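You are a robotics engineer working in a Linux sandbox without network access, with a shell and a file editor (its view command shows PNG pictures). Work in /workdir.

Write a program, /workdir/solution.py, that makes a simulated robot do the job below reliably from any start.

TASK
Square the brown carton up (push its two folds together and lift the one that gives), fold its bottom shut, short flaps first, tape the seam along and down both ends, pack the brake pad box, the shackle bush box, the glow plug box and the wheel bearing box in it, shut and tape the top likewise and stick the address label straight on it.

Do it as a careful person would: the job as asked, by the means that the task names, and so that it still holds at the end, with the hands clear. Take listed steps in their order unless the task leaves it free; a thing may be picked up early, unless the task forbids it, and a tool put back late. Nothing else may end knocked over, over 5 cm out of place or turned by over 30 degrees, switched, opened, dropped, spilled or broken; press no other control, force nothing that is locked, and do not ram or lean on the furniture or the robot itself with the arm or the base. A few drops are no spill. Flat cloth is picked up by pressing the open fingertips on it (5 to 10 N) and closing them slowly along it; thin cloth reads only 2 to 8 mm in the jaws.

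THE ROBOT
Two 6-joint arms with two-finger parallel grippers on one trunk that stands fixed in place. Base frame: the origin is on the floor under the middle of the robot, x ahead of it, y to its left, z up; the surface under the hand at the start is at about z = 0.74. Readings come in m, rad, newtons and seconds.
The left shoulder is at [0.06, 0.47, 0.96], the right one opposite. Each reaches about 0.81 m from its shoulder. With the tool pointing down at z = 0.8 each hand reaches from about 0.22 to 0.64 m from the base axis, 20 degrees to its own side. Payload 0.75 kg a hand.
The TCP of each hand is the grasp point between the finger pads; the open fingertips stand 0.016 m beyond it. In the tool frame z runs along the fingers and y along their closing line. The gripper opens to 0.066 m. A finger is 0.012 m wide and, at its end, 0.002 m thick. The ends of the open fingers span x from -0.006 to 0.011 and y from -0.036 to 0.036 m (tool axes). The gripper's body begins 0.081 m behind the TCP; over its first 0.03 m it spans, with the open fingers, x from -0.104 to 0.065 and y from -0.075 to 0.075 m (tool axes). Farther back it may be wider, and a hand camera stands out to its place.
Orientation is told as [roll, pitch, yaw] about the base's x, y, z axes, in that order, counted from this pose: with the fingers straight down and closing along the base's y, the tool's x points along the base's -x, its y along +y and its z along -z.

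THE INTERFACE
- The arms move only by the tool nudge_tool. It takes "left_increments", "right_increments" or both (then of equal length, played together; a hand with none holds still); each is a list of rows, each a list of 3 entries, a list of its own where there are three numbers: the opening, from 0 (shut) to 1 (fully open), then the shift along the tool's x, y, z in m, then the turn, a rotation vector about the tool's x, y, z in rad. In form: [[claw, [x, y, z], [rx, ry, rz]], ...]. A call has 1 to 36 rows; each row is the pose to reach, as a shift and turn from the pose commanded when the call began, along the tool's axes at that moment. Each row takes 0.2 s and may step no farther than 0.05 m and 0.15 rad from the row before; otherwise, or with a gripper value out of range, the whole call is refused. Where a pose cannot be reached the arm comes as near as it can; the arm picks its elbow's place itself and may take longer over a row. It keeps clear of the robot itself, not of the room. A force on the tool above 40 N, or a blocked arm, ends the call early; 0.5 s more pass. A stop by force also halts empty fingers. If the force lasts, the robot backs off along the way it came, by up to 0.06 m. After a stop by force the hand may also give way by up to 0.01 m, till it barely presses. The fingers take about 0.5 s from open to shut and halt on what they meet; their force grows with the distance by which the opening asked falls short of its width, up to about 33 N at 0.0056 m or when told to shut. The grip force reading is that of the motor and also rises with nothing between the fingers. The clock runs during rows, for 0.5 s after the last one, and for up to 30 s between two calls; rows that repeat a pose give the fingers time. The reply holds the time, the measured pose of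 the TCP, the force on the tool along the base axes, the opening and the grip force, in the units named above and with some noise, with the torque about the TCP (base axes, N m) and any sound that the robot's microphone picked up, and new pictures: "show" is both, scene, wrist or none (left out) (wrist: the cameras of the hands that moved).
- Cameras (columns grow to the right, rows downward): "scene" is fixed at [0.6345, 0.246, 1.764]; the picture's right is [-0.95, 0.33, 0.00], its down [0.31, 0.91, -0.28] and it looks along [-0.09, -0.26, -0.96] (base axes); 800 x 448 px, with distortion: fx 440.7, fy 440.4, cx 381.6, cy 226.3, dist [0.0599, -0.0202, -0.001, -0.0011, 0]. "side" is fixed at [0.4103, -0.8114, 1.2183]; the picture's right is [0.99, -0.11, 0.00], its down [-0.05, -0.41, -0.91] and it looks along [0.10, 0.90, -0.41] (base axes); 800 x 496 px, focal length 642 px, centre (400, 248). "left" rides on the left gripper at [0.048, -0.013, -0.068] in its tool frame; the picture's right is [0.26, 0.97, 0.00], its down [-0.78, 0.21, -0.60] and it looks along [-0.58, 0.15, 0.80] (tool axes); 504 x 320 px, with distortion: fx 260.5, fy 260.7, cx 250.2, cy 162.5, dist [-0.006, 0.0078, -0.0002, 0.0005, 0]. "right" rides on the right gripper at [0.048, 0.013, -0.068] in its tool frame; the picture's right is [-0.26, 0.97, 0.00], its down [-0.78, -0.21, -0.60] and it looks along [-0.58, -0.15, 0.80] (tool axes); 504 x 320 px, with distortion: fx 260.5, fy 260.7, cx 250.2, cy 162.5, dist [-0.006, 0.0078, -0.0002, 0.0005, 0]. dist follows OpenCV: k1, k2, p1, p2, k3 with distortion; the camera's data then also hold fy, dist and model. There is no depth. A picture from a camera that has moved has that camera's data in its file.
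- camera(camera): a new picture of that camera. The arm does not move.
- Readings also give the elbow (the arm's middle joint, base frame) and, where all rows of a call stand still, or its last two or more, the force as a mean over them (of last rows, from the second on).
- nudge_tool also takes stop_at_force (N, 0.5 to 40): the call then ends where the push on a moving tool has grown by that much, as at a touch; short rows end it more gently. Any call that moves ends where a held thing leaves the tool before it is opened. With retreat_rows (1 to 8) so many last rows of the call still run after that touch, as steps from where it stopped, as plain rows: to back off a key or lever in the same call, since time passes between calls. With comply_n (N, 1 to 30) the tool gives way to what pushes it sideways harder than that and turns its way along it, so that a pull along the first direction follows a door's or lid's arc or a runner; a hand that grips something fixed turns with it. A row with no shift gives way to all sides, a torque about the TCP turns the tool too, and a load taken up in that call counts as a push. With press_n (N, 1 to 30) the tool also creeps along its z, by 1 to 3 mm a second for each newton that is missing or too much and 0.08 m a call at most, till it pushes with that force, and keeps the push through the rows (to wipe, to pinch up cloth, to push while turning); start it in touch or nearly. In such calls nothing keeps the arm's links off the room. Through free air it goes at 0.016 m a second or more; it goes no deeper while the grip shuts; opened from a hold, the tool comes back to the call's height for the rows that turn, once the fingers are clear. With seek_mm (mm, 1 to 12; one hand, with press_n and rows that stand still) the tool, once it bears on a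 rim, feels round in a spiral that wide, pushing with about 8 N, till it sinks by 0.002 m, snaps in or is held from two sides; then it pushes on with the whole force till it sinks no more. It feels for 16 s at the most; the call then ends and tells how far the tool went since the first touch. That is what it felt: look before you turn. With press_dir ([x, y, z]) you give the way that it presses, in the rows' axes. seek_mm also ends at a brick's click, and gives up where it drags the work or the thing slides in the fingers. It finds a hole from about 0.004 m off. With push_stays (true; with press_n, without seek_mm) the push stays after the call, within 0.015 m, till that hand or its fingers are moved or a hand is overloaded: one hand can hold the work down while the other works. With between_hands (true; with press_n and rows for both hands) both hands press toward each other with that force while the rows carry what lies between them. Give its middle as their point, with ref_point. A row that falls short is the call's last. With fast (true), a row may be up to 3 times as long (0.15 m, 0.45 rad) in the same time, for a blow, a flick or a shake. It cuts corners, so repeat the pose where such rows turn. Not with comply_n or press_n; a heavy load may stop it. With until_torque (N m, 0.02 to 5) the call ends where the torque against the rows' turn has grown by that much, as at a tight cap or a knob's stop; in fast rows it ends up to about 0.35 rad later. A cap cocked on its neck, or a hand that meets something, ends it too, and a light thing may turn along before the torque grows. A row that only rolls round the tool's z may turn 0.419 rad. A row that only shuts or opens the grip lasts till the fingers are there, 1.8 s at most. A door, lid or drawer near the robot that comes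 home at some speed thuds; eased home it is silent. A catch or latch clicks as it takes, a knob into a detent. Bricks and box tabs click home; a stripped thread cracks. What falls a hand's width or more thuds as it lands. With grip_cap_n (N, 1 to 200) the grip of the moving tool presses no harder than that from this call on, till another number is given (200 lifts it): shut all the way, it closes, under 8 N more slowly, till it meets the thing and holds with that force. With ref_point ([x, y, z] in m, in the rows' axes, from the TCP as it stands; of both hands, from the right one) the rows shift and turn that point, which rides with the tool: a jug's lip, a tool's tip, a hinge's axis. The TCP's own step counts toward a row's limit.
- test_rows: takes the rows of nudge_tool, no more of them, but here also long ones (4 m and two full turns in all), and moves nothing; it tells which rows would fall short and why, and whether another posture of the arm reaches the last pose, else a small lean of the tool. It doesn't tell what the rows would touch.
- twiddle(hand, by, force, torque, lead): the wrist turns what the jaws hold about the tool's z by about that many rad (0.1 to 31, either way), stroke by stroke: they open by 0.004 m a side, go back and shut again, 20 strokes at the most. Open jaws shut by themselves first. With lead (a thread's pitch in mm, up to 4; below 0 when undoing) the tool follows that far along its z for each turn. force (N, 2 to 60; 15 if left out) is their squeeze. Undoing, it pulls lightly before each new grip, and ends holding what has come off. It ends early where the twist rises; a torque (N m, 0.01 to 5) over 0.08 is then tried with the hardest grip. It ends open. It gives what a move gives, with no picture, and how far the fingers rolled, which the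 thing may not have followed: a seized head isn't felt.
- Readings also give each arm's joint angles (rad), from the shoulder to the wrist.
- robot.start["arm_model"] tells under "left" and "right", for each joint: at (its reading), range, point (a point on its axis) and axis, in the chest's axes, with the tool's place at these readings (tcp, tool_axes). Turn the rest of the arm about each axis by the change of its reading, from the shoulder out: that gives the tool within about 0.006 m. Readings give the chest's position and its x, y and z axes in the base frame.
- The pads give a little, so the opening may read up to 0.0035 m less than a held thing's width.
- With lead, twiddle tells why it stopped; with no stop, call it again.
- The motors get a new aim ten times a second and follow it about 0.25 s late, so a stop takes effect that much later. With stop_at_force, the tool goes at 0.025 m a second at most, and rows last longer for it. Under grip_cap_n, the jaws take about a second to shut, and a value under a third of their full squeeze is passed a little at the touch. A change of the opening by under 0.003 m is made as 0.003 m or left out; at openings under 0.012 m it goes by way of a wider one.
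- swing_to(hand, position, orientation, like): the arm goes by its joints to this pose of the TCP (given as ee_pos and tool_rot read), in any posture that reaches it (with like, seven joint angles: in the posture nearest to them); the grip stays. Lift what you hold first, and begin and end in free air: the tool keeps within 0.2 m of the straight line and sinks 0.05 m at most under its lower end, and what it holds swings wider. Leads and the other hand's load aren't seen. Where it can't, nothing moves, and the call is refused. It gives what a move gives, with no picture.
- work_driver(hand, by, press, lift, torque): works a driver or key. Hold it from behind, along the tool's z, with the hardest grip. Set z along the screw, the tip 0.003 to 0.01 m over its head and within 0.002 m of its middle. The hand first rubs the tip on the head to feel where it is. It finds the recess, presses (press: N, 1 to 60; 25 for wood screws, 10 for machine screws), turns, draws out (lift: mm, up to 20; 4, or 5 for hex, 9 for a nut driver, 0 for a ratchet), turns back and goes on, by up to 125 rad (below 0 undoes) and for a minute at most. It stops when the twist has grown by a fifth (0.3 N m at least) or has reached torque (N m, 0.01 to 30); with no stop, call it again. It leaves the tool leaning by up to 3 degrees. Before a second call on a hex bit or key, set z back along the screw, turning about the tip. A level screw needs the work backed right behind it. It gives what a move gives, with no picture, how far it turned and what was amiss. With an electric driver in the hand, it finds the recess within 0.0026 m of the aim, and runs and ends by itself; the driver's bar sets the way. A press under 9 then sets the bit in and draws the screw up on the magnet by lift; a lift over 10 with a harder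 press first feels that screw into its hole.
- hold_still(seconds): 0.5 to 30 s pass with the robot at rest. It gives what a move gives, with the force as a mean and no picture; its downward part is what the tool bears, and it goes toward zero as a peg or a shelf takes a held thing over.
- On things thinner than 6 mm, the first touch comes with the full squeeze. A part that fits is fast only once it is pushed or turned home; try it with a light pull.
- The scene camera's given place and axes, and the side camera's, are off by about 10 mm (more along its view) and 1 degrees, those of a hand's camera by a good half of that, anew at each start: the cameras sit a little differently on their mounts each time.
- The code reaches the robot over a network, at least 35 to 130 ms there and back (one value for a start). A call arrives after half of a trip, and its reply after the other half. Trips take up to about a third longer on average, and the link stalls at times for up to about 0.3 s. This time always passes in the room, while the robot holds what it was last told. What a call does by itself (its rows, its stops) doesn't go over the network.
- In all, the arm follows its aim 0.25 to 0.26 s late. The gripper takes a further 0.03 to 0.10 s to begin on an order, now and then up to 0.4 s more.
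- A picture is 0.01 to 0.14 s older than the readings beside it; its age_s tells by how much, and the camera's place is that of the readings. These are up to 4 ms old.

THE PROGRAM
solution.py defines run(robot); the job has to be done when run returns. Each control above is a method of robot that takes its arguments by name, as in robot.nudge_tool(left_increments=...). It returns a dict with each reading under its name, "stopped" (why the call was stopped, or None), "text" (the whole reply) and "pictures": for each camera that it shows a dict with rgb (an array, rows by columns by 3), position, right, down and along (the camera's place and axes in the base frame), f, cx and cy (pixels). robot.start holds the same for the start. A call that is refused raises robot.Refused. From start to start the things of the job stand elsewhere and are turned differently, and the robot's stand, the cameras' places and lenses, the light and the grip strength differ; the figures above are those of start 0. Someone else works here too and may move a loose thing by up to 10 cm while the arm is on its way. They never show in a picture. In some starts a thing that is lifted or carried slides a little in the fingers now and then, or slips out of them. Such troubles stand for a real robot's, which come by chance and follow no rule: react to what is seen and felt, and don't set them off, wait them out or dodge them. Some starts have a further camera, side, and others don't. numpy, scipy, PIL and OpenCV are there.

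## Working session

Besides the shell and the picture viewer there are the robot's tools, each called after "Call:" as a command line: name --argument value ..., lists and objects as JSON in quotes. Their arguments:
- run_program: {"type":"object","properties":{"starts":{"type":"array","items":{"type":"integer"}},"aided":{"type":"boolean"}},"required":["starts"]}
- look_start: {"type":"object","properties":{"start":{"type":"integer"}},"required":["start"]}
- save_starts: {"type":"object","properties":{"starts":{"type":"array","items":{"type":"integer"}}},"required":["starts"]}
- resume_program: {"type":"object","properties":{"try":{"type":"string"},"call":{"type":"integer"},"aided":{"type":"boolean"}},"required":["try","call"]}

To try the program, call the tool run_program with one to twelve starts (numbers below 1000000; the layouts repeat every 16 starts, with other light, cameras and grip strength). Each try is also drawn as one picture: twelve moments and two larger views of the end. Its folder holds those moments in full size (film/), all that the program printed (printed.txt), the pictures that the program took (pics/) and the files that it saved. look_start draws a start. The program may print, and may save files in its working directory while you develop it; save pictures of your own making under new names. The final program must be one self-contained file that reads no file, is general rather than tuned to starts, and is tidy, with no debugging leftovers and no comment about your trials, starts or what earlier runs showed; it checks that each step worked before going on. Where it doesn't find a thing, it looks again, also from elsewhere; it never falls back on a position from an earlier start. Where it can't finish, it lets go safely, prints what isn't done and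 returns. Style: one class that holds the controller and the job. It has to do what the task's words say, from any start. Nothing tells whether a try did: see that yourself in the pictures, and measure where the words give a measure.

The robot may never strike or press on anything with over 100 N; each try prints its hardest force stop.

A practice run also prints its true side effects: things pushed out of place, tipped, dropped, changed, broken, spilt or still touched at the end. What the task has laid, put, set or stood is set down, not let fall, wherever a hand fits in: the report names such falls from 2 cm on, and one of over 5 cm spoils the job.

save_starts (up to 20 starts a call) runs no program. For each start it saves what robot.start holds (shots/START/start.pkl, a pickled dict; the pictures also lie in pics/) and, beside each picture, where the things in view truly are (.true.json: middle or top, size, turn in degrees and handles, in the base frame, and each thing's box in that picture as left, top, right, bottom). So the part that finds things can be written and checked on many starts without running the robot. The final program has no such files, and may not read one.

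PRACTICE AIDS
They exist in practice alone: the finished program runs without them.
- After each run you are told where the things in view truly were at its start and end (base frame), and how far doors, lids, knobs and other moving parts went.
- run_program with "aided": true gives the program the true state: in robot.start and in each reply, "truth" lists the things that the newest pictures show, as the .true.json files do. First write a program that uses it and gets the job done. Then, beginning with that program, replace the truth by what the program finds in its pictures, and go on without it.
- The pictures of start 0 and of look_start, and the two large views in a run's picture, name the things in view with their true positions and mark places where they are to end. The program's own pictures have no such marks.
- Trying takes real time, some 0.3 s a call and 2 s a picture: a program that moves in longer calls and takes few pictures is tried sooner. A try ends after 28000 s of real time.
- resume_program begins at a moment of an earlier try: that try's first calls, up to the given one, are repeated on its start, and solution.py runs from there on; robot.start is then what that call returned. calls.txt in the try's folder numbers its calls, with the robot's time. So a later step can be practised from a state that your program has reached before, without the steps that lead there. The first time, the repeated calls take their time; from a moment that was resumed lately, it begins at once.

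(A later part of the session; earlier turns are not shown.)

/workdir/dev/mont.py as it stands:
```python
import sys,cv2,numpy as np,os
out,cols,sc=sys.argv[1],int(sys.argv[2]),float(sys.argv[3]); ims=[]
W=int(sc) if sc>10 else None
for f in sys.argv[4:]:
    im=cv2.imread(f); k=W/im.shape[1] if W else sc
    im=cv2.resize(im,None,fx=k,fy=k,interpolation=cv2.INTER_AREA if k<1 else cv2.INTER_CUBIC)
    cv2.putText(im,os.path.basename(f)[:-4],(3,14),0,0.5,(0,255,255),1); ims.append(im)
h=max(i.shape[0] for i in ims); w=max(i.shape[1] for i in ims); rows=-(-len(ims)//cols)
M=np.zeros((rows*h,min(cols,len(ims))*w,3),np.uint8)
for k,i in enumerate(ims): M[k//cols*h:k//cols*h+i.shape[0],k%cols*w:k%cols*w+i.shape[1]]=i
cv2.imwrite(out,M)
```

```bash
cd /workdir; ls; ls dev; cat solution.py; cat dev/core.py
```

```text
dev
pics
runs
shots
solution.py
start0
v
__pycache__
base0.py
core.py
crop.py
fric.py
lay.py
mont.py
plot.py
show.sh
steps.py
top.py
import sys; sys.path.insert(0,'/workdir/dev')
from steps import *
def run(robot):
    b=Arm(robot); b.load('063',42)
    def look(*c): b.pic(*(c or ('side',))); b.angles()
    b.move({h:[(b.aim[h][0]+0.06*Z+(0.15*Y if h=='left' else -0.05*Y),None)] for h in HANDS})
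    quarter(b,centre(b),(0.41,-0.13),look)
    c=centre(b); c[2]=0.9165; b.say(c)
    b.to('right',b.aim['right'][0]+[0,-0.08,0.02])
    at=fold_pair(b,c,0.0765,look,((0,10),(20,),(30,40),(60,75),(90,)),F=6)
    look('scene','left','right')
import numpy as np, cv2
from scipy.spatial.transform import Rotation as Rot

HANDS = ("left", "right")
DOWN = np.diag([-1.0, 1.0, -1.0])
LINK_TO_TOOL = np.array([[0.0, 0, 1], [0, 1, 0], [-1, 0, 0]])
X, Y, Z = np.eye(3)
rad = np.radians
def unit(v):
    v = np.asarray(v, float)
    return v / np.linalg.norm(v)
def turn(axis, angle):
    return Rot.from_rotvec(unit(axis) * angle).as_matrix()
def rotvec(R):
    return Rot.from_matrix(R).as_rotvec()
def tool_axes(z, y):
    z = unit(z); y = unit(np.asarray(y, float) - z * np.dot(y, z))
    return np.column_stack([np.cross(y, z), y, z])
def rpy2R(r): return Rot.from_euler('xyz', r).as_matrix() @ DOWN
def R2rpy(R): return Rot.from_matrix(R @ DOWN).as_euler('xyz')
def Rx(a): c,s=np.cos(a),np.sin(a); return np.array([[1,0,0],[0,c,-s],[0,s,c]])
def Ry(a): c,s=np.cos(a),np.sin(a); return np.array([[c,0,s],[0,1,0],[-s,0,c]])
def Rz(a): c,s=np.cos(a),np.sin(a); return np.array([[c,-s,0],[s,c,0],[0,0,1]])
SH={'left':np.array([0.06,0.47,0.96]),'right':np.array([0.06,-0.47,0.96])}
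LO=np.array([-3.054,-1.815,0.035,-3.054,-1.8326,-3.054]); HI=np.array([3.054,1.2217,3.1067,3.054,2.199,3.054])
def sgn(h): return np.array([-1,1,1,-1,1,-1.]) if h=='left' else np.ones(6)
def q6(q7): return np.delete(np.array(q7,float),2)
def fk(h,q,full=False):
    a=q*sgn(h); R=Rz(a[0])@Ry(a[1]); e=SH[h]+R@[0.06,0,0.3]; R=R@Ry(a[2]-np.pi/2); w=e+R@[0.3,0,0]
    R=R@Rx(a[3])@Ry(a[4])@Rx(a[5])@LINK_TO_TOOL
    return (w+0.1997*R[:,2],R,e,w) if full else (w+0.1997*R[:,2],R)
def ik_all(h,p,R):
    w=p-0.1997*R[:,2]-SH[h]; a0=np.arctan2(w[1],w[0]); r=np.hypot(w[0],w[1]); d=np.hypot(r,w[2]); L1=np.hypot(0.06,0.3); L2=0.3
    if d>L1+L2-1e-4: return []
    A=np.arccos((L1*L1+d*d-L2*L2)/(2*L1*d)); B=np.arccos((L1*L1+L2*L2-d*d)/(2*L1*L2))
    lean=np.arctan2(r,w[2])-A; a1=lean-np.arctan2(0.06,0.3); a2=np.pi-B+np.arctan2(0.06,0.3)
    M=(Rz(a0)@Ry(a1+a2-np.pi/2)).T@R@LINK_TO_TOOL.T
    out=[]
    for s in (1,-1):
        a4=s*np.arccos(np.clip(M[0,0],-1,1)); a3=np.arctan2(s*M[1,0],-s*M[2,0]); a5=np.arctan2(s*M[0,1],s*M[0,2])
        out.append(np.array([a0,a1,a2,a3,a4,a5])*sgn(h))
    return out
def margin(q): return min((q-LO).min(),(HI-q).min())
def ik(h,p,R,near=None):
    S=[q for q in ik_all(h,np.array(p,float),R) if margin(q)>0]
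    if not S: return None
    near=np.array([0,0,0,0,1,0]) if near is None else near
    return min(S,key=lambda q:np.abs(q-near)[3:].sum())

class Core:
    def __init__(s,robot):
        s.robot=robot; s.last=robot.start; s.calls=0
        s.cmd={h:s.pose(h) for h in HANDS}; s.grip={h:1.0 for h in HANDS}; s.truth={t['name'].replace('brown carton ',''):t for t in robot.start.get('truth',[])}; s.known=dict(s.truth)
    def pose(s,h): return np.array(s.last[h+'_ee_pos']),rpy2R(s.last[h+'_tool_rot'])
    def joints(s,h): return q6(s.last[h+'_joint angles'])
    def force(s,h): return np.array(s.last[h+'_ft_force'])
    def call(s,name,**kw):
        r=getattr(s.robot,name)(**kw); s.calls+=1
        if 'clock' in r: s.last=r
        if 'truth' in r and r.get('pictures'):
            s.truth={t['name'].replace('brown carton ',''):t for t in r['truth']}; s.known.update(s.truth)
        return r
    def notes(s): return [l for l in s.last['text'].split('\n') if not l.startswith(('left_','right_','chest','clock','left joints','right joints','stops so'))]
    def follow(s,ways,step=0.04,tstep=0.14,hold=0,tag='',**kw):
        """ways: {hand:[(p,R[,g]),...]} equal length lists"""
        hs=list(ways); cur={h:s.cmd[h] for h in hs}; g={h:s.grip[h] for h in hs}; rows={h:[] for h in hs}
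        for k in range(len(ways[hs[0]])):
            n=1; seg={}
            for h in hs:
                w=ways[h][k]; p=cur[h][0] if w[0] is None else np.array(w[0],float); R=cur[h][1] if w[1] is None else w[1]
                if len(w)>2 and w[2] is not None: g[h]=w[2]
                rv=rotvec(R@cur[h][1].T); seg[h]=(p,R,rv)
                n=max(n,int(np.ceil(np.linalg.norm(p-cur[h][0])/step-1e-6)),int(np.ceil(np.linalg.norm(rv)/tstep-1e-6)))
            for h in hs:
                p,R,rv=seg[h]
                for i in range(1,n+1): rows[h].append((cur[h][0]+(p-cur[h][0])*i/n,Rot.from_rotvec(rv*i/n).as_matrix()@cur[h][1],g[h]))
                cur[h]=(p,R)
        for h in hs: rows[h]+=[rows[h][-1]]*hold
        N=len(rows[hs[0]]); i=0
        while i<N:
            j=min(N,i+36)
            for h in hs:
                for k in range(i,j):
                    if np.linalg.norm(rotvec(s.cmd[h][1].T@rows[h][k][1]))>2.9: j=k; break
            args=dict(kw)
            if j<N: args.pop('show',None)
            for h in hs:
                p0,Ra=s.cmd[h]
                args[h+'_increments']=[[float(gg),[float(x) for x in Ra.T@(p-p0)],[float(x) for x in rotvec(Ra.T@R)]] for p,R,gg in rows[h][i:j]]
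            r=s.call('nudge_tool',**args)
            bad=r['stopped'] or 'out of reach' in r['text']
            for h in hs:
                pm,Rm=s.pose(h)
                if bad and 'measured one' in r['text']: s.cmd[h]=(pm,Rm)
                elif bad:
                    P=[s.cmd[h]]+[x[:2] for x in rows[h][i:j]]; best=None
                    for a,b in zip(P[:-1],P[1:]):
                        d=b[0]-a[0]; t=np.clip(np.dot(pm-a[0],d)/max(d@d,1e-12),0,1); c=a[0]+t*d
                        e=np.linalg.norm(c-pm)+0.1*np.linalg.norm(rotvec(Rm@b[1].T))
                        if best is None or e<best[0]: best=(e,c,Rot.from_rotvec(rotvec(b[1]@a[1].T)*t).as_matrix()@a[1])
                    s.cmd[h]=best[1:]
                else: s.cmd[h]=rows[h][j-1][:2]
                s.grip[h]=rows[h][j-1][2]
                if 'press_n' in kw and not bad:
                    d=s.cmd[h][1]@np.array(kw.get('press_dir',Z),float); s.cmd[h]=(s.cmd[h][0]+d*(np.dot(pm-s.cmd[h][0],d)+kw['press_n']/1500),s.cmd[h][1])
            i=j
            if bad: break
        s.report(hs,tag)
        return s.last
    def report(s,hs,tag=''):
        o=f'{s.calls} t{s.last["clock"]:.0f} {tag}'
        for h in hs:
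            pm,Rm=s.pose(h); o+=f' {h[0]}:{np.round(pm,3).tolist()} e{np.round((pm-s.cmd[h][0])*1000).astype(int).tolist()} F{np.round(s.force(h)).astype(int).tolist()} o{s.last[h+"_opening"]:.4f}'
        n=s.notes()
        s.say(o,*[x[:110] for x in n])
        import pickle
        with open('log.pkl','ab') as f: pickle.dump((s.calls,tag,dict(s.cmd),{k:v for k,v in s.last.items() if k not in('pictures','text')}),f)
    def say(s,*a):
        with open('log.txt','a') as f: print(*a,file=f)
    def save(s):
        import pickle
        pickle.dump({k:v for k,v in s.__dict__.items() if k not in('robot','last')},open(f'state{s.calls}.pkl','wb')); s.say('SAVED',s.calls)
    def load(s,run,n):
        import pickle,glob
        s.__dict__.update(pickle.load(open(glob.glob(f'/workdir/runs/{run}*/state{n}.pkl')[0],'rb'))); s.calls=n
    def go(s,h,p=None,R=None,g=None,**kw): return s.follow({h:[(p,R,g)]},**kw)
    def by(s,h,d,**kw): return s.go(h,s.cmd[h][0]+d,**kw)
    def swing(s,h,p,R,like=None):
        kw={}
        if like is None: like=ik(h,p,R)
        if like is not None: kw['like']=[float(x) for x in np.insert(like,2,0)]
        s.call('swing_to',hand=h,position=[float(x) for x in p],orientation=[float(x) for x in R2rpy(R)],**kw)
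        s.cmd[h]=(np.array(p,float),R); s.report([h],'swing q'+str(np.round(s.joints(h),2).tolist()))
    def settle(s,h,p,R=None,n=2,tol=0.0012):
        for _ in range(n):
            pm,Rm=s.pose(h)
            if np.linalg.norm(pm-p)<tol: break
            s.go(h,s.cmd[h][0]+(p-pm),None if R is None else R@Rm.T@s.cmd[h][1])
    def pic(s,*cams):
        out={c:s.call('camera',camera=c)['pictures'][c] for c in cams}
        for c,p in out.items(): cv2.imwrite(f'p{s.calls:03d}_{c}.jpg',p['rgb'][:,:,::-1])
        return out
    def tell(s,*keys):
        for n,t in s.truth.items():
            if any(k in n for k in keys) or not keys:
                s.say('   ',n,t.get('centre',t.get('top')),*[f'{k}={t[k]}' for k in ('now','yaw','tilt') if k in t])
    def theta(s):
        for n in ('left wall','right wall'):
            if n in s.truth: return s.truth[n]['now']
        if 'back wall' in s.truth: return 180-s.truth['back wall']['now']
        return -1
    def flat(s):
        t=s.known['brown carton']; a=rad(t['yaw']); u=-np.array([np.cos(a),np.sin(a),0]); c=np.array(t['centre']); c[2]=0.74
        return c+0.11*u,u,np.cross(u,Z)
    def angles(s):
        s.say('    ',' '.join(''.join(w[0] for w in n.split())+'=%.0f'%t['now'] for n,t in sorted(s.truth.items(),key=lambda x:x[0].split()[1:]+[x[0]]) if 'now' in t),*[(t['centre'],t['yaw'],t['tilt']) for n,t in s.truth.items() if n=='brown carton'])

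def jac(h,q):
    p,R=fk(h,q); J=np.zeros((6,6))
    for i in range(6):
        d=np.zeros(6); d[i]=1e-5; p2,R2=fk(h,q+d); J[:3,i]=(p2-p)/1e-5; J[3:,i]=rotvec(R2@R.T)/1e-5
    return J
def readlog(run):
    import pickle,glob
    out=[]
    with open(glob.glob(f'/workdir/runs/{run}*/log.pkl')[0],'rb') as f:
        while True:
            try: out.append(pickle.load(f))
            except EOFError: return out
KJ=np.array([75.,250,220,50,110,15])
def lean(h,p,R,F,near=None):
    """command that makes the tool at (p,R) push with F"""
    q=ik(h,p,R,near)
    if q is None: return p,R
    J=jac(h,q); d=J@((J[:3].T@F)/KJ)
    return p+d[:3],Rot.from_rotvec(d[3:]).as_matrix()@R
def fromlog(b,run,n):
    e=[x for x in readlog(run) if x[0]<=n][-1]; b.cmd=e[2]; b.calls=n
    for h in HANDS: b.grip[h]=0.0 if b.last[h+'_gripper_force']>8 else min(1,b.last[h+'_opening']/0.0659)

MASS=9.81*np.array([0.9,0.6,0.9])
def grav(h,q):
    def U(q):
        p,R,e,w=fk(h,q,True); return MASS@[e[2],w[2],(w+0.07*R[:,2])[2]]
    U0=U(q); return np.array([(U(q+1e-5*np.eye(6)[i])-U0)/1e-5 for i in range(6)])
SAG=np.array([0,2.1,2.3,15,8,0])*1e-3; FR0=np.array([4.3,2.5,9.0,4,3.3,7])*1e-3; FR1=np.array([0,1.2,0.1,0,0,0])*1e-3
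class Arm(Core):
    """moves with feed-forward for sag, friction and force; aim[h]=(p,R,F) is the wanted state"""
    def __init__(s,robot):
        super().__init__(robot); s.reset()
        for h in HANDS:
            q=s.joints(h); s.cmd[h]=(fk(h,q+SAG*grav(h,q))[0],DOWN.copy())
    def reset(s):
        s.aim={h:(*s.pose(h),np.zeros(3)) for h in HANDS}; s.q={h:ik(h,*s.pose(h),s.joints(h)) for h in HANDS}; s.side={h:np.zeros(6) for h in HANDS}; s.weight=getattr(s,'weight',{h:0 for h in HANDS})
    def command(s,h,p,R,F):
        q=ik(h,p,R,s.q[h])
        if q is None: s.say('   UNREACHABLE',h,np.round(p,3)); return p,R
        s.side[h]=np.clip(s.side[h]+(q-s.q[h])/0.003,-1,1); s.q[h]=q; G=grav(h,q)
        return fk(h,q+SAG*G+s.side[h]*(FR0+FR1*abs(G))+jac(h,q)[:3].T@(F+s.weight[h]*Z)/KJ)
    def move(s,ways,step=0.03,tstep=0.12,hold=0,tag='',**kw):
        """ways: {hand:[(p,R[,g[,F]]),...]}"""
        hs=list(ways); out={h:[] for h in hs}
        for k in range(len(ways[hs[0]])):
            n=1; seg={}
            for h in hs:
                w=list(ways[h][k])+[None]*4; a=s.aim[h]
                p=a[0] if w[0] is None else np.array(w[0],float); R=a[1] if w[1] is None else w[1]; F=np.zeros(3) if w[3] is None else np.array(w[3],float); rv=rotvec(R@a[1].T)
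                seg[h]=(p,R,F,rv,w[2]); n=max(n,*(int(np.ceil(x-1e-6)) for x in (np.linalg.norm(p-a[0])/step,np.linalg.norm(rv)/tstep,np.linalg.norm(F-a[2])/4)))
            for h in hs:
                p,R,F,rv,g=seg[h]; a=s.aim[h]
                for i in range(1,n+1): t=i/n; out[h].append((*s.command(h,a[0]+(p-a[0])*t,Rot.from_rotvec(rv*t).as_matrix()@a[1],a[2]+(F-a[2])*t),g))
                s.aim[h]=(p,R,F)
        r=s.follow(out,step=0.049,tstep=0.148,hold=hold,tag=tag,**kw)
        if r['stopped'] or 'out of reach' in r['text']:
            for h in hs: s.aim[h]=(*s.pose(h),np.zeros(3)); s.q[h]=s.joints(h)
        return r
    def to(s,h,p=None,R=None,g=None,F=None,**kw): return s.move({h:[(p,R,g,F)]},**kw)
    def report(s,hs,tag=''):
        o=f'{s.calls} t{s.last["clock"]:.0f} {tag}'
        for h in hs:
            pm,Rm=s.pose(h); o+=f' {h[0]}:{np.round(pm,3).tolist()} e{np.round((pm-s.aim[h][0])*1000).astype(int).tolist()} F{np.round(s.force(h)).astype(int).tolist()} o{s.last[h+"_opening"]:.3f}'
        s.say(o.replace(', ',','),*[x[:110] for x in s.notes()])
    def swing(s,h,p,R,like=None):
        q=ik(h,p,R,like); s.side[h]=np.sign(q-s.q[h]); s.q[h]=q; s.aim[h]=(np.array(p,float),R,np.zeros(3))
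        pc,Rc=s.command(h,p,R,np.zeros(3)); Core.swing(s,h,pc,Rc,q)
    def load(s,run,n):
        s.aim=None; Core.load(s,run,n)
        if s.aim is None: s.reset()

def dense(way,step=0.02,tstep=0.08):
    out=[way[0][:2]]
    for a,b in zip(way[:-1],way[1:]):
        rv=rotvec(b[1]@a[1].T); n=max(1,int(np.linalg.norm(b[0]-a[0])/step)+1,int(np.linalg.norm(rv)/tstep)+1)
        out+=[(a[0]+(b[0]-a[0])*i/n,Rot.from_rotvec(rv*i/n).as_matrix()@a[1]) for i in range(1,n+1)]
    return out
def branches(h,way):
    """(score, q0, margin, least wrist bend, biggest step) of each wrist posture along the way"""
    P=dense(way); out=[]
    for q0 in ik_all(h,*P[0]):
        q=q0; m=margin(q); bend=abs(q[4]); jump=0
        for p,R in P[1:]:
            S=ik_all(h,p,R)
            if not S: m=-9; break
            n=min(S,key=lambda x:np.abs(x-q).sum()); jump=max(jump,np.abs(n-q).max()); q=n; m=min(m,margin(q)); bend=min(bend,abs(q[4]))
        out.append((min(m,bend,0.5)-(jump>1),q0,m,bend,jump,q))
    return sorted(out,key=lambda x:-x[0])
```

```bash
cd /workdir; cat dev/steps.py; cat dev/show.sh
```

```text
from core import *
T=np.array([0.005,0,0.016])
def tip(b,h,T=T): p,R=b.pose(h); return p+R@T
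def open_up(b,LF,u,v):
    LF=LF-0.01*v; RF=LF-0.37*u; b.grip={h:0 for h in HANDS}; T=np.array([0.0095,0,0.016])
    def do(*ps,step=0.01,hold=2,pic=False):
        w={'left':[],'right':[]}
        for l,r,F,dn,dr,tl,tr in ps:
            RL=tool_axes(-Z*np.cos(rad(tl))-u*np.sin(rad(tl)),-v); RR=tool_axes(-Z*np.cos(rad(tr))+u*np.sin(rad(tr)),v)
            d=unit(l-r); w['left'].append((*lean('left',l-RL@T,RL,-F*u-dn*Z),0)); w['right'].append((*lean('right',r-RR@T,RR,F*d-dr*Z),0))
        b.follow(w,step=step,hold=hold)
        if pic: b.pic('side'); b.angles()
    do((LF+0.01*u+0.08*Z,RF-0.01*u+0.08*Z,0,0,0,10,-4),step=0.04,hold=0)
    do((LF+0.01*u-0.002*Z,RF-0.01*u-0.004*Z,0,3,3,10,-4))
    hl=tip(b,'left',T)[2]-0.74; hr=tip(b,'right',T)[2]-0.74
    do((LF+(hl-0.002)*Z,RF+(hr-0.001)*Z,7,6,2,10,-4))
    l0=tip(b,'left',T); r0=tip(b,'right',T); b.say(np.round(l0-LF,4),np.round(r0-RF,4))
    def arc(th,F,tl=10,tr=0,sh=0): return (l0-0.001*Z-sh*u,r0-sh*u+0.15*(u*(1-np.cos(rad(th)))+Z*(np.sin(rad(th))-0.035)),F,4,0,tl,tr)
    do(arc(12,10,10,-4),arc(12,21,10,-4),arc(12,21,10,-2),arc(12,21,10,0),arc(12,21,10,2),arc(12,21,10,4),arc(12,15,10,-2),pic=True)
    if b.theta()<4: return None
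    do(arc(22,10,10,-3),arc(30,7,10,-3),arc(40,5,10,-3),arc(48,3,10,-3),pic=True)
    return do,arc
def squeeze_pose(h,c,u,w,tau=35,g=1.0):
    s=1 if h=='left' else -1
    z=-s*u*np.cos(rad(tau))-w*np.sin(rad(tau)); R=tool_axes(z,np.cross(z,-w))
    return c-R@np.array([0,0,0.016]),R,g

def tilted(u,t,y): return tool_axes(-Z*np.cos(rad(t))+u*np.sin(rad(t)),y)
def square(b,LF,u,v,look):
    T=np.array([0.0095,0,0.016]); RF=LF-0.37*u; b.grip={h:0 for h in HANDS}
    e=lambda th:-u*np.cos(rad(th))+Z*np.sin(rad(th))
    def L(p,F,t=10): R=tilted(u,-t,-v); return (p-R@T,R,0,F)
    def Rr(p,F,t=-4): R=tilted(u,t,v); return (p-R@T,R,0,F)
    b.move({'left':[L(LF+0.012*u+0.08*Z,0*Z)],'right':[Rr(RF-0.012*u+0.08*Z,0*Z)]},step=0.04)
    b.move({'left':[L(LF+0.012*u,-5*Z)],'right':[Rr(RF-0.012*u,-5*Z)]},step=0.015,hold=1)
    hl=tip(b,'left',T)[2]-0.74; hr=tip(b,'right',T)[2]-0.74
    b.move({'left':[L(LF+hl*Z,-6*u-6*Z)],'right':[Rr(RF+hr*Z,6*u-2*Z)]},step=0.01,hold=1)
    l0=tip(b,'left',T); r0=tip(b,'right',T); b.say(np.round(l0-LF,4),np.round(r0-RF,4))
    def arc(th,F,tl=10,tr=0,out=0):
        r=r0+0.15*(u+e(th)-0.035*Z)-out*u
        return L(l0,-F*u-6*Z,tl),Rr(r,F*unit(l0-r),tr)
    def do(*w,step=0.012,**k): b.move({'left':[x[0] for x in w],'right':[x[1] for x in w]},step=step,hold=1,**k)
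    do(arc(12,10,10,-4),arc(12,21,10,-4),arc(12,21,10,-2),arc(12,21,10,0),arc(12,21,10,2),arc(12,21,10,4),arc(12,15,10,-2)); look()
    do(arc(22,8,10,-3),arc(30,5,10,-3),arc(40,3,12,-3),arc(50,2,15,-3),arc(58,2,20,-3)); look()
    b.l0,b.r0=l0,r0; b.save()
def diamond(b,u0,v0,look,top=125,wait=10,goal=(0.47,-0.20)):
    T=np.array([0.0095,0,0.016]); l0,r0=b.l0,b.r0
    def do(*w,step=0.012,**k): b.move({'left':[x[0] for x in w],'right':[x[1] for x in w]},step=step,hold=1,**k)
    B0=r0+0.15*u0; B0[2]=0.74; span=(l0-B0)@u0; B1=np.array([*goal,0.74]); a0=np.arctan2(u0[0],u0[1])
    def at(th,F,k,out=0):
        u=np.array([np.sin(a0*(1-k)),np.cos(a0*(1-k)),0]); v=np.cross(u,Z); B=B0+(B1-B0)*k
        ps=rad(np.interp(th,[58,70,85,100,115,150],[0,6,18,30,40,55])); t=rad(th)-ps
        l=B+span*(u*np.cos(ps)+Z*np.sin(ps))+(l0[2]-0.74)*Z; r=B+0.15*(-u*np.cos(t)+Z*(np.sin(t)-0.045))-out*u
        RL=tilted(u,-np.interp(th,[58,120,145],[20,30,38]),-v); RR=tilted(u,np.interp(th,[58,120,145],[-3,4,14]),v); d=unit(l-r)
        return (l-RL@T,RL,0,-F*d-(3 if th<60 else 0)*Z),(r-RR@T,RR,0,F*d)
    do(*[at(t,2,k) for t,k in ((58,0),(70,0.1),(85,0.3),(100,0.6))]); look()
    do(*[at(t,2,k) for t,k in ((112,0.8),(125,1),(top,1))]); look()
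    for k in range(wait): b.call('hold_still',seconds=30)
    do(*[at(t,0,1) for t in (125,112,100,90)]); look()
    l,r=at(90,0,1); u=Y
    do(((l[0]-0.05*Z+0.02*u,l[1],0,0*Z),(r[0]-0.015*u,r[1],0,0*Z)),((l[0]-0.05*Z+0.05*u,l[1],0,0*Z),(r[0]-0.05*u,r[1],0,0*Z))); look(); b.save()

def diamond2(b,u0,v0,look,top=148,wait=8,goal=(0.44,-0.065)):
    T=np.array([0.0095,0,0.016]); l0,r0=b.l0,b.r0
    def do(*w,step=0.012,**k): b.move({'left':[x[0] for x in w],'right':[x[1] for x in w]},step=step,hold=1,**k)
    B0=r0+0.15*u0; B0[2]=0.74; span=(l0-B0)@u0; B1=np.array([*goal,0.74]); a0=np.arctan2(u0[0],u0[1])
    def at(th,ps,tl,tr,F,k,out=0,dn=0):
        u=np.array([np.sin(a0*(1-k)),np.cos(a0*(1-k)),0]); v=np.cross(u,Z); B=B0+(B1-B0)*k
        t=rad(th-ps); ps=rad(ps)
        l=B+span*(u*np.cos(ps)+Z*np.sin(ps))+(l0[2]-0.74)*Z+out*u; r=B+0.15*(-u*np.cos(t)+Z*(np.sin(t)-0.045))-out*u
        RL=tilted(u,-tl,-v); RR=tilted(u,tr,v); d=unit(l-r)
        return (l-RL@T,RL,0,-F*d-dn*Z),(r-RR@T,RR,0,F*d)
    do(at(58,0,20,-3,2,0,dn=3),at(70,6,22,-2,2,0.05),at(85,18,24,0,2,0.15),at(100,30,27,2,2,0.3)); look()
    do(at(115,42,30,8,2,0.5),at(135,58,34,20,2,0.75)); look()
    do(at(top,68,38,28,2,0.9)); look()
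    b.call('hold_still',seconds=wait)
    do(at(130,66,38,24,0,1),at(110,65,38,20,0,1),at(96,66,38,15,0,1)); look()
    do(at(92,74,38,12,0,1),at(91,82,38,10,0,1),at(90,86,38,10,0,1)); look()
    do(at(90,86,38,10,0,1,0.02)); look(); b.save()
def wall_pose(h,c,M,tau,half=0.077,F=0,g=1.0,roll=1):
    """M: columns (closing line, wall normal to the left, lean direction); roll=1 camera on the lean side"""
    s=1 if h=='left' else -1; n=s*M[:,1]; w=M[:,2]; t=rad(tau)
    z=-n*np.cos(t)-w*np.sin(t); x=roll*(w*np.cos(t)-n*np.sin(t)); R=np.column_stack([x,np.cross(z,x),z])
    T=np.array([0.00475,0,0.016])
    return c+n*(half+0.00475*abs(np.sin(t)))-R@T,R,g,-F*n
def start_way(b,h,way):
    q=branches(h,way)[0]
    if q[0]<0.1: b.say('  poor way',h,np.round(q[2:5],2))
    b.swing(h,way[0][0],way[0][1],like=q[1])
def flip90(b,c,yaw,goal,look,F=7):
    def at(h,c,az,half=0.077,F=F,yaw=0): return wall_pose(h,np.array(c),Rz(yaw)@Ry(rad(az if h=='right' else 0)),25,half,F,float(h=='right'),roll=-1)
    g=np.array([*goal,0.92]); W={}
    for h in HANDS:
        W[h]=[at(h,c+0.1*Z,-60,0.11,0,yaw),at(h,c,-60,0.11,0,yaw),at(h,c,-60,0.082,0,yaw),at(h,c,-60,yaw=yaw),
              at(h,c+0.02*Z,-60,yaw=yaw),at(h,g,-60),at(h,g,-15),at(h,g,30),at(h,[*goal,0.875],30),at(h,[*goal,0.862],30),at(h,[*goal,0.862],30,0.079,0),at(h,[*goal,0.866],30,0.11,0)]
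        start_way(b,h,W[h])
    def do(i,j,**k): b.move({h:W[h][i:j] for h in HANDS},**k)
    do(1,3); do(3,4,step=0.005,hold=2); look(); do(4,6,step=0.015); look(); do(6,9,step=0.015,tstep=0.08); look(); do(9,12,step=0.008); look()
def stand_way(c0,goal,shift=0,pitch=15):
    """tube lying on a long wall, middle c0, to standing with the seam along x"""
    def at(a,psi,k,depth=0.025,g=0,dz=0):
        A=Rz(rad(psi))@Ry(rad(a)); c=np.array([*(c0[:2]+(np.array(goal)-c0[:2])*k),0.74+0.1255*np.sin(rad(a))+0.0765*np.cos(rad(a))+dz])
        z=Ry(rad(pitch))@X; R=tool_axes(z,np.cross(Y,z)); hinge=np.array([-0.0505,shift*(1-k),0.0755])
        return (c+A@(hinge-(0.075-depth+0.008)*z),A@R,g)
    return at
def pinch(H,out,ang,r=0.058,g=0,x=-X,F=None,lean=0):
    """tool on a flap with hinge point H; ang>0 folds inward; r is the TCP's distance from the hinge"""
    d=Z*np.cos(rad(ang))-out*np.sin(rad(ang)); z=-d; x=unit(x-z*(x@z)); R=np.column_stack([x,np.cross(z,x),z])@Ry(rad(lean))
    return (H+r*d,R,g,F)
TC=np.array([0.00475,0,0.016])
def push(H,out,ang,R,r=0.055,gap=0,F=0,g=0):
    d=Z*np.cos(rad(ang))-out*np.sin(rad(ang)); n=out*np.cos(rad(ang))+Z*np.sin(rad(ang))
    return (H+r*d+n*(0.002+gap+0.00475*abs(n@R[:,0])+0.002*abs(n@R[:,1]))-R@TC,R,g,-F*n)
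def back(w,d,g=None): return (w[0]-d*w[1][:,2],w[1],w[2] if g is None else g)
def leaning(side,fore,y=X):
    """tool whose body leans `side` degrees to +y and `fore` degrees to +x"""
    return tool_axes(-unit([np.tan(rad(fore)),np.tan(rad(side)),1]),y)
def diamond3(b,u0,v0,look,top=133,wait=8,goal=(0.46,-0.23)):
    T=np.array([0.0095,0,0.016]); l0,r0=b.l0,b.r0
    def do(*w,step=0.012,**k): b.move({'left':[x[0] for x in w],'right':[x[1] for x in w]},step=step,hold=1,**k)
    B0=r0+0.15*u0; B0[2]=0.74; span=(l0-B0)@u0; B1=np.array([*goal,0.74]); a0=np.arctan2(u0[0],u0[1])
    def at(th,ps,tl,tr,F,k,out=0,dn=0):
        u=np.array([np.sin(a0*(1-k)),np.cos(a0*(1-k)),0]); v=np.cross(u,Z); B=B0+(B1-B0)*k
        t=rad(th-ps); ps=rad(ps)
        l=B+span*(u*np.cos(ps)+Z*np.sin(ps))+(l0[2]-0.74)*Z; r=B+0.15*(-u*np.cos(t)+Z*(np.sin(t)-0.045))-out*u
        RL=tilted(u,-tl,-v); RR=tilted(u,tr,v); d=unit(l-r)
        return (l-RL@T,RL,0,-F*d-dn*Z),(r-RR@T,RR,0,F*d)
    do(at(58,0,20,-3,2,0,dn=3),at(70,6,22,-2,2,0.1),at(85,18,24,0,2,0.3),at(100,30,27,2,2,0.6)); look()
    do(at(115,40,30,5,2,0.85),at(top,48,35,10,2,1)); look()
    b.call('hold_still',seconds=wait)
    do(at(120,38,30,6,1,1),at(110,22,26,2,1,1),at(105,8,24,0,1,1),at(102,0,24,0,0,1)); look()
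    do(at(102,0,24,0,0,1,0.05),step=0.008); look()
    l,r=at(102,0,24,0,0,1,0.06)
    do(((l[0]+0.015*Y,*l[1:]),r),((l[0]+0.03*Y+0.12*Z,*l[1:]),(r[0]+0.08*Z,*r[1:])),step=0.03); look(); b.save()
def stand(b,c0,goal,look):
    h='right'
    def at(a,k,depth=0.025,g=0,dz=0,pitch=0):
        A=Ry(rad(a)); c=np.array([*(c0[:2]+(np.array(goal)-c0[:2])*k),0.74+0.1255*np.sin(rad(a))+0.0765*np.cos(rad(a))+dz])
        z=Ry(rad(pitch))@X; R=tool_axes(z,np.cross(Y,z)); hinge=np.array([-0.0505,0,0.0755])
        return (c+A@(hinge-0.05*X-(0.008-depth+0.025)*z),A@R,g)
    up=lambda w,d:(w[0]+d*Z,*w[1:])
    pre=[up(at(0,0,-0.03,1,pitch=15),0.06),up(at(0,0,-0.03,1,pitch=15),-0.012),at(0,0,0.025,1,pitch=15)]
    way=[at(15,0.15,dz=0.012),at(30,0.35,dz=0.012),at(45,0.55,dz=0.012),at(60,0.75,dz=0.012),at(75,0.9,dz=0.012),at(90,1,dz=0.008),at(90,1,dz=-0.002)]
    start_way(b,h,pre+way)
    b.move({h:pre[1:]},step=0.02); b.move({h:[at(0,0,0.025,0,pitch=15)]},hold=3); look()
    b.move({h:way},step=0.02,tstep=0.08,hold=1); look()
    b.to(h,g=0.5,hold=2); b.to(h,b.aim[h][0]+0.045*Z); look(); b.save()
def cat(*ws): return {h:[w[h] for w in ws] for h in HANDS}
def centre(b):
    t=b.truth
    if 'back wall' in t: return (np.array(t['brown carton']['centre'])+t['back wall']['centre'])/2
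    return (np.array(t['left wall']['centre'])+t['right wall']['centre'])/2
def fold_pair(b,c,half,look,stages,lean=47,F=4,r=0.055):
    R={'left':leaning(lean,0,-X),'right':leaning(-lean,0,X)}; S={'left':Y,'right':-Y}
    def at(a,r=r,gap=0,F=F): return {h:push(c+half*S[h],S[h],a,R[h],r,gap,F) for h in HANDS}
    W=cat(at(0,0.11,0.06,0),at(0,r,0.02,0),at(0),at(50),at(90))
    for h in HANDS: b.to(h,g=0); start_way(b,h,W[h])
    b.move(cat(at(0,r,0.02,0))); b.save()
    for angs in stages:
        b.move(cat(*[at(a) for a in angs]),step=0.012,hold=1); look()
        if b.last['stopped']: break
    b.save(); return at
def quarter(b,c,goal,look):
    h='right'
    def at(k,dz=0,g=0):
        A=Rz(rad(-90*k)); cc=np.array([*(c[:2]+(np.array(goal)-c[:2])*k),0.916+dz])
        return pinch(cc+A@X*0.077,A@X,0,g=g,x=-A@Y)
    W=[at(0,0.05,0.7),at(0,0,0.7),at(0),at(0,0.008),at(0.33,0.008),at(0.66,0.008),at(1,0.008),at(1,-0.002)]
    b.to(h,g=0.7); start_way(b,h,W); b.move({h:W[1:2]}); b.move({h:W[2:3]},hold=3); b.move({h:W[3:]},step=0.02,tstep=0.08,hold=1)
    b.to(h,g=0.5,hold=2); b.to(h,b.aim[h][0]+0.045*Z); look(); b.save()
#!/bin/bash
# show.sh [cols width]: log and montage of the last run
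D=$(ls -d /workdir/runs/* | tail -1); awk '!(/UNREACH/ && p){print} {p=/UNREACH/}' $D/log.txt | cut -c1-${W:-200} | grep -v "${V:-^XXX}"; rm -f /workdir/v/m.png; python3 /workdir/dev/mont.py /workdir/v/m.png ${1:-3} ${2:-520} $D/p[0-9]*.jpg
```

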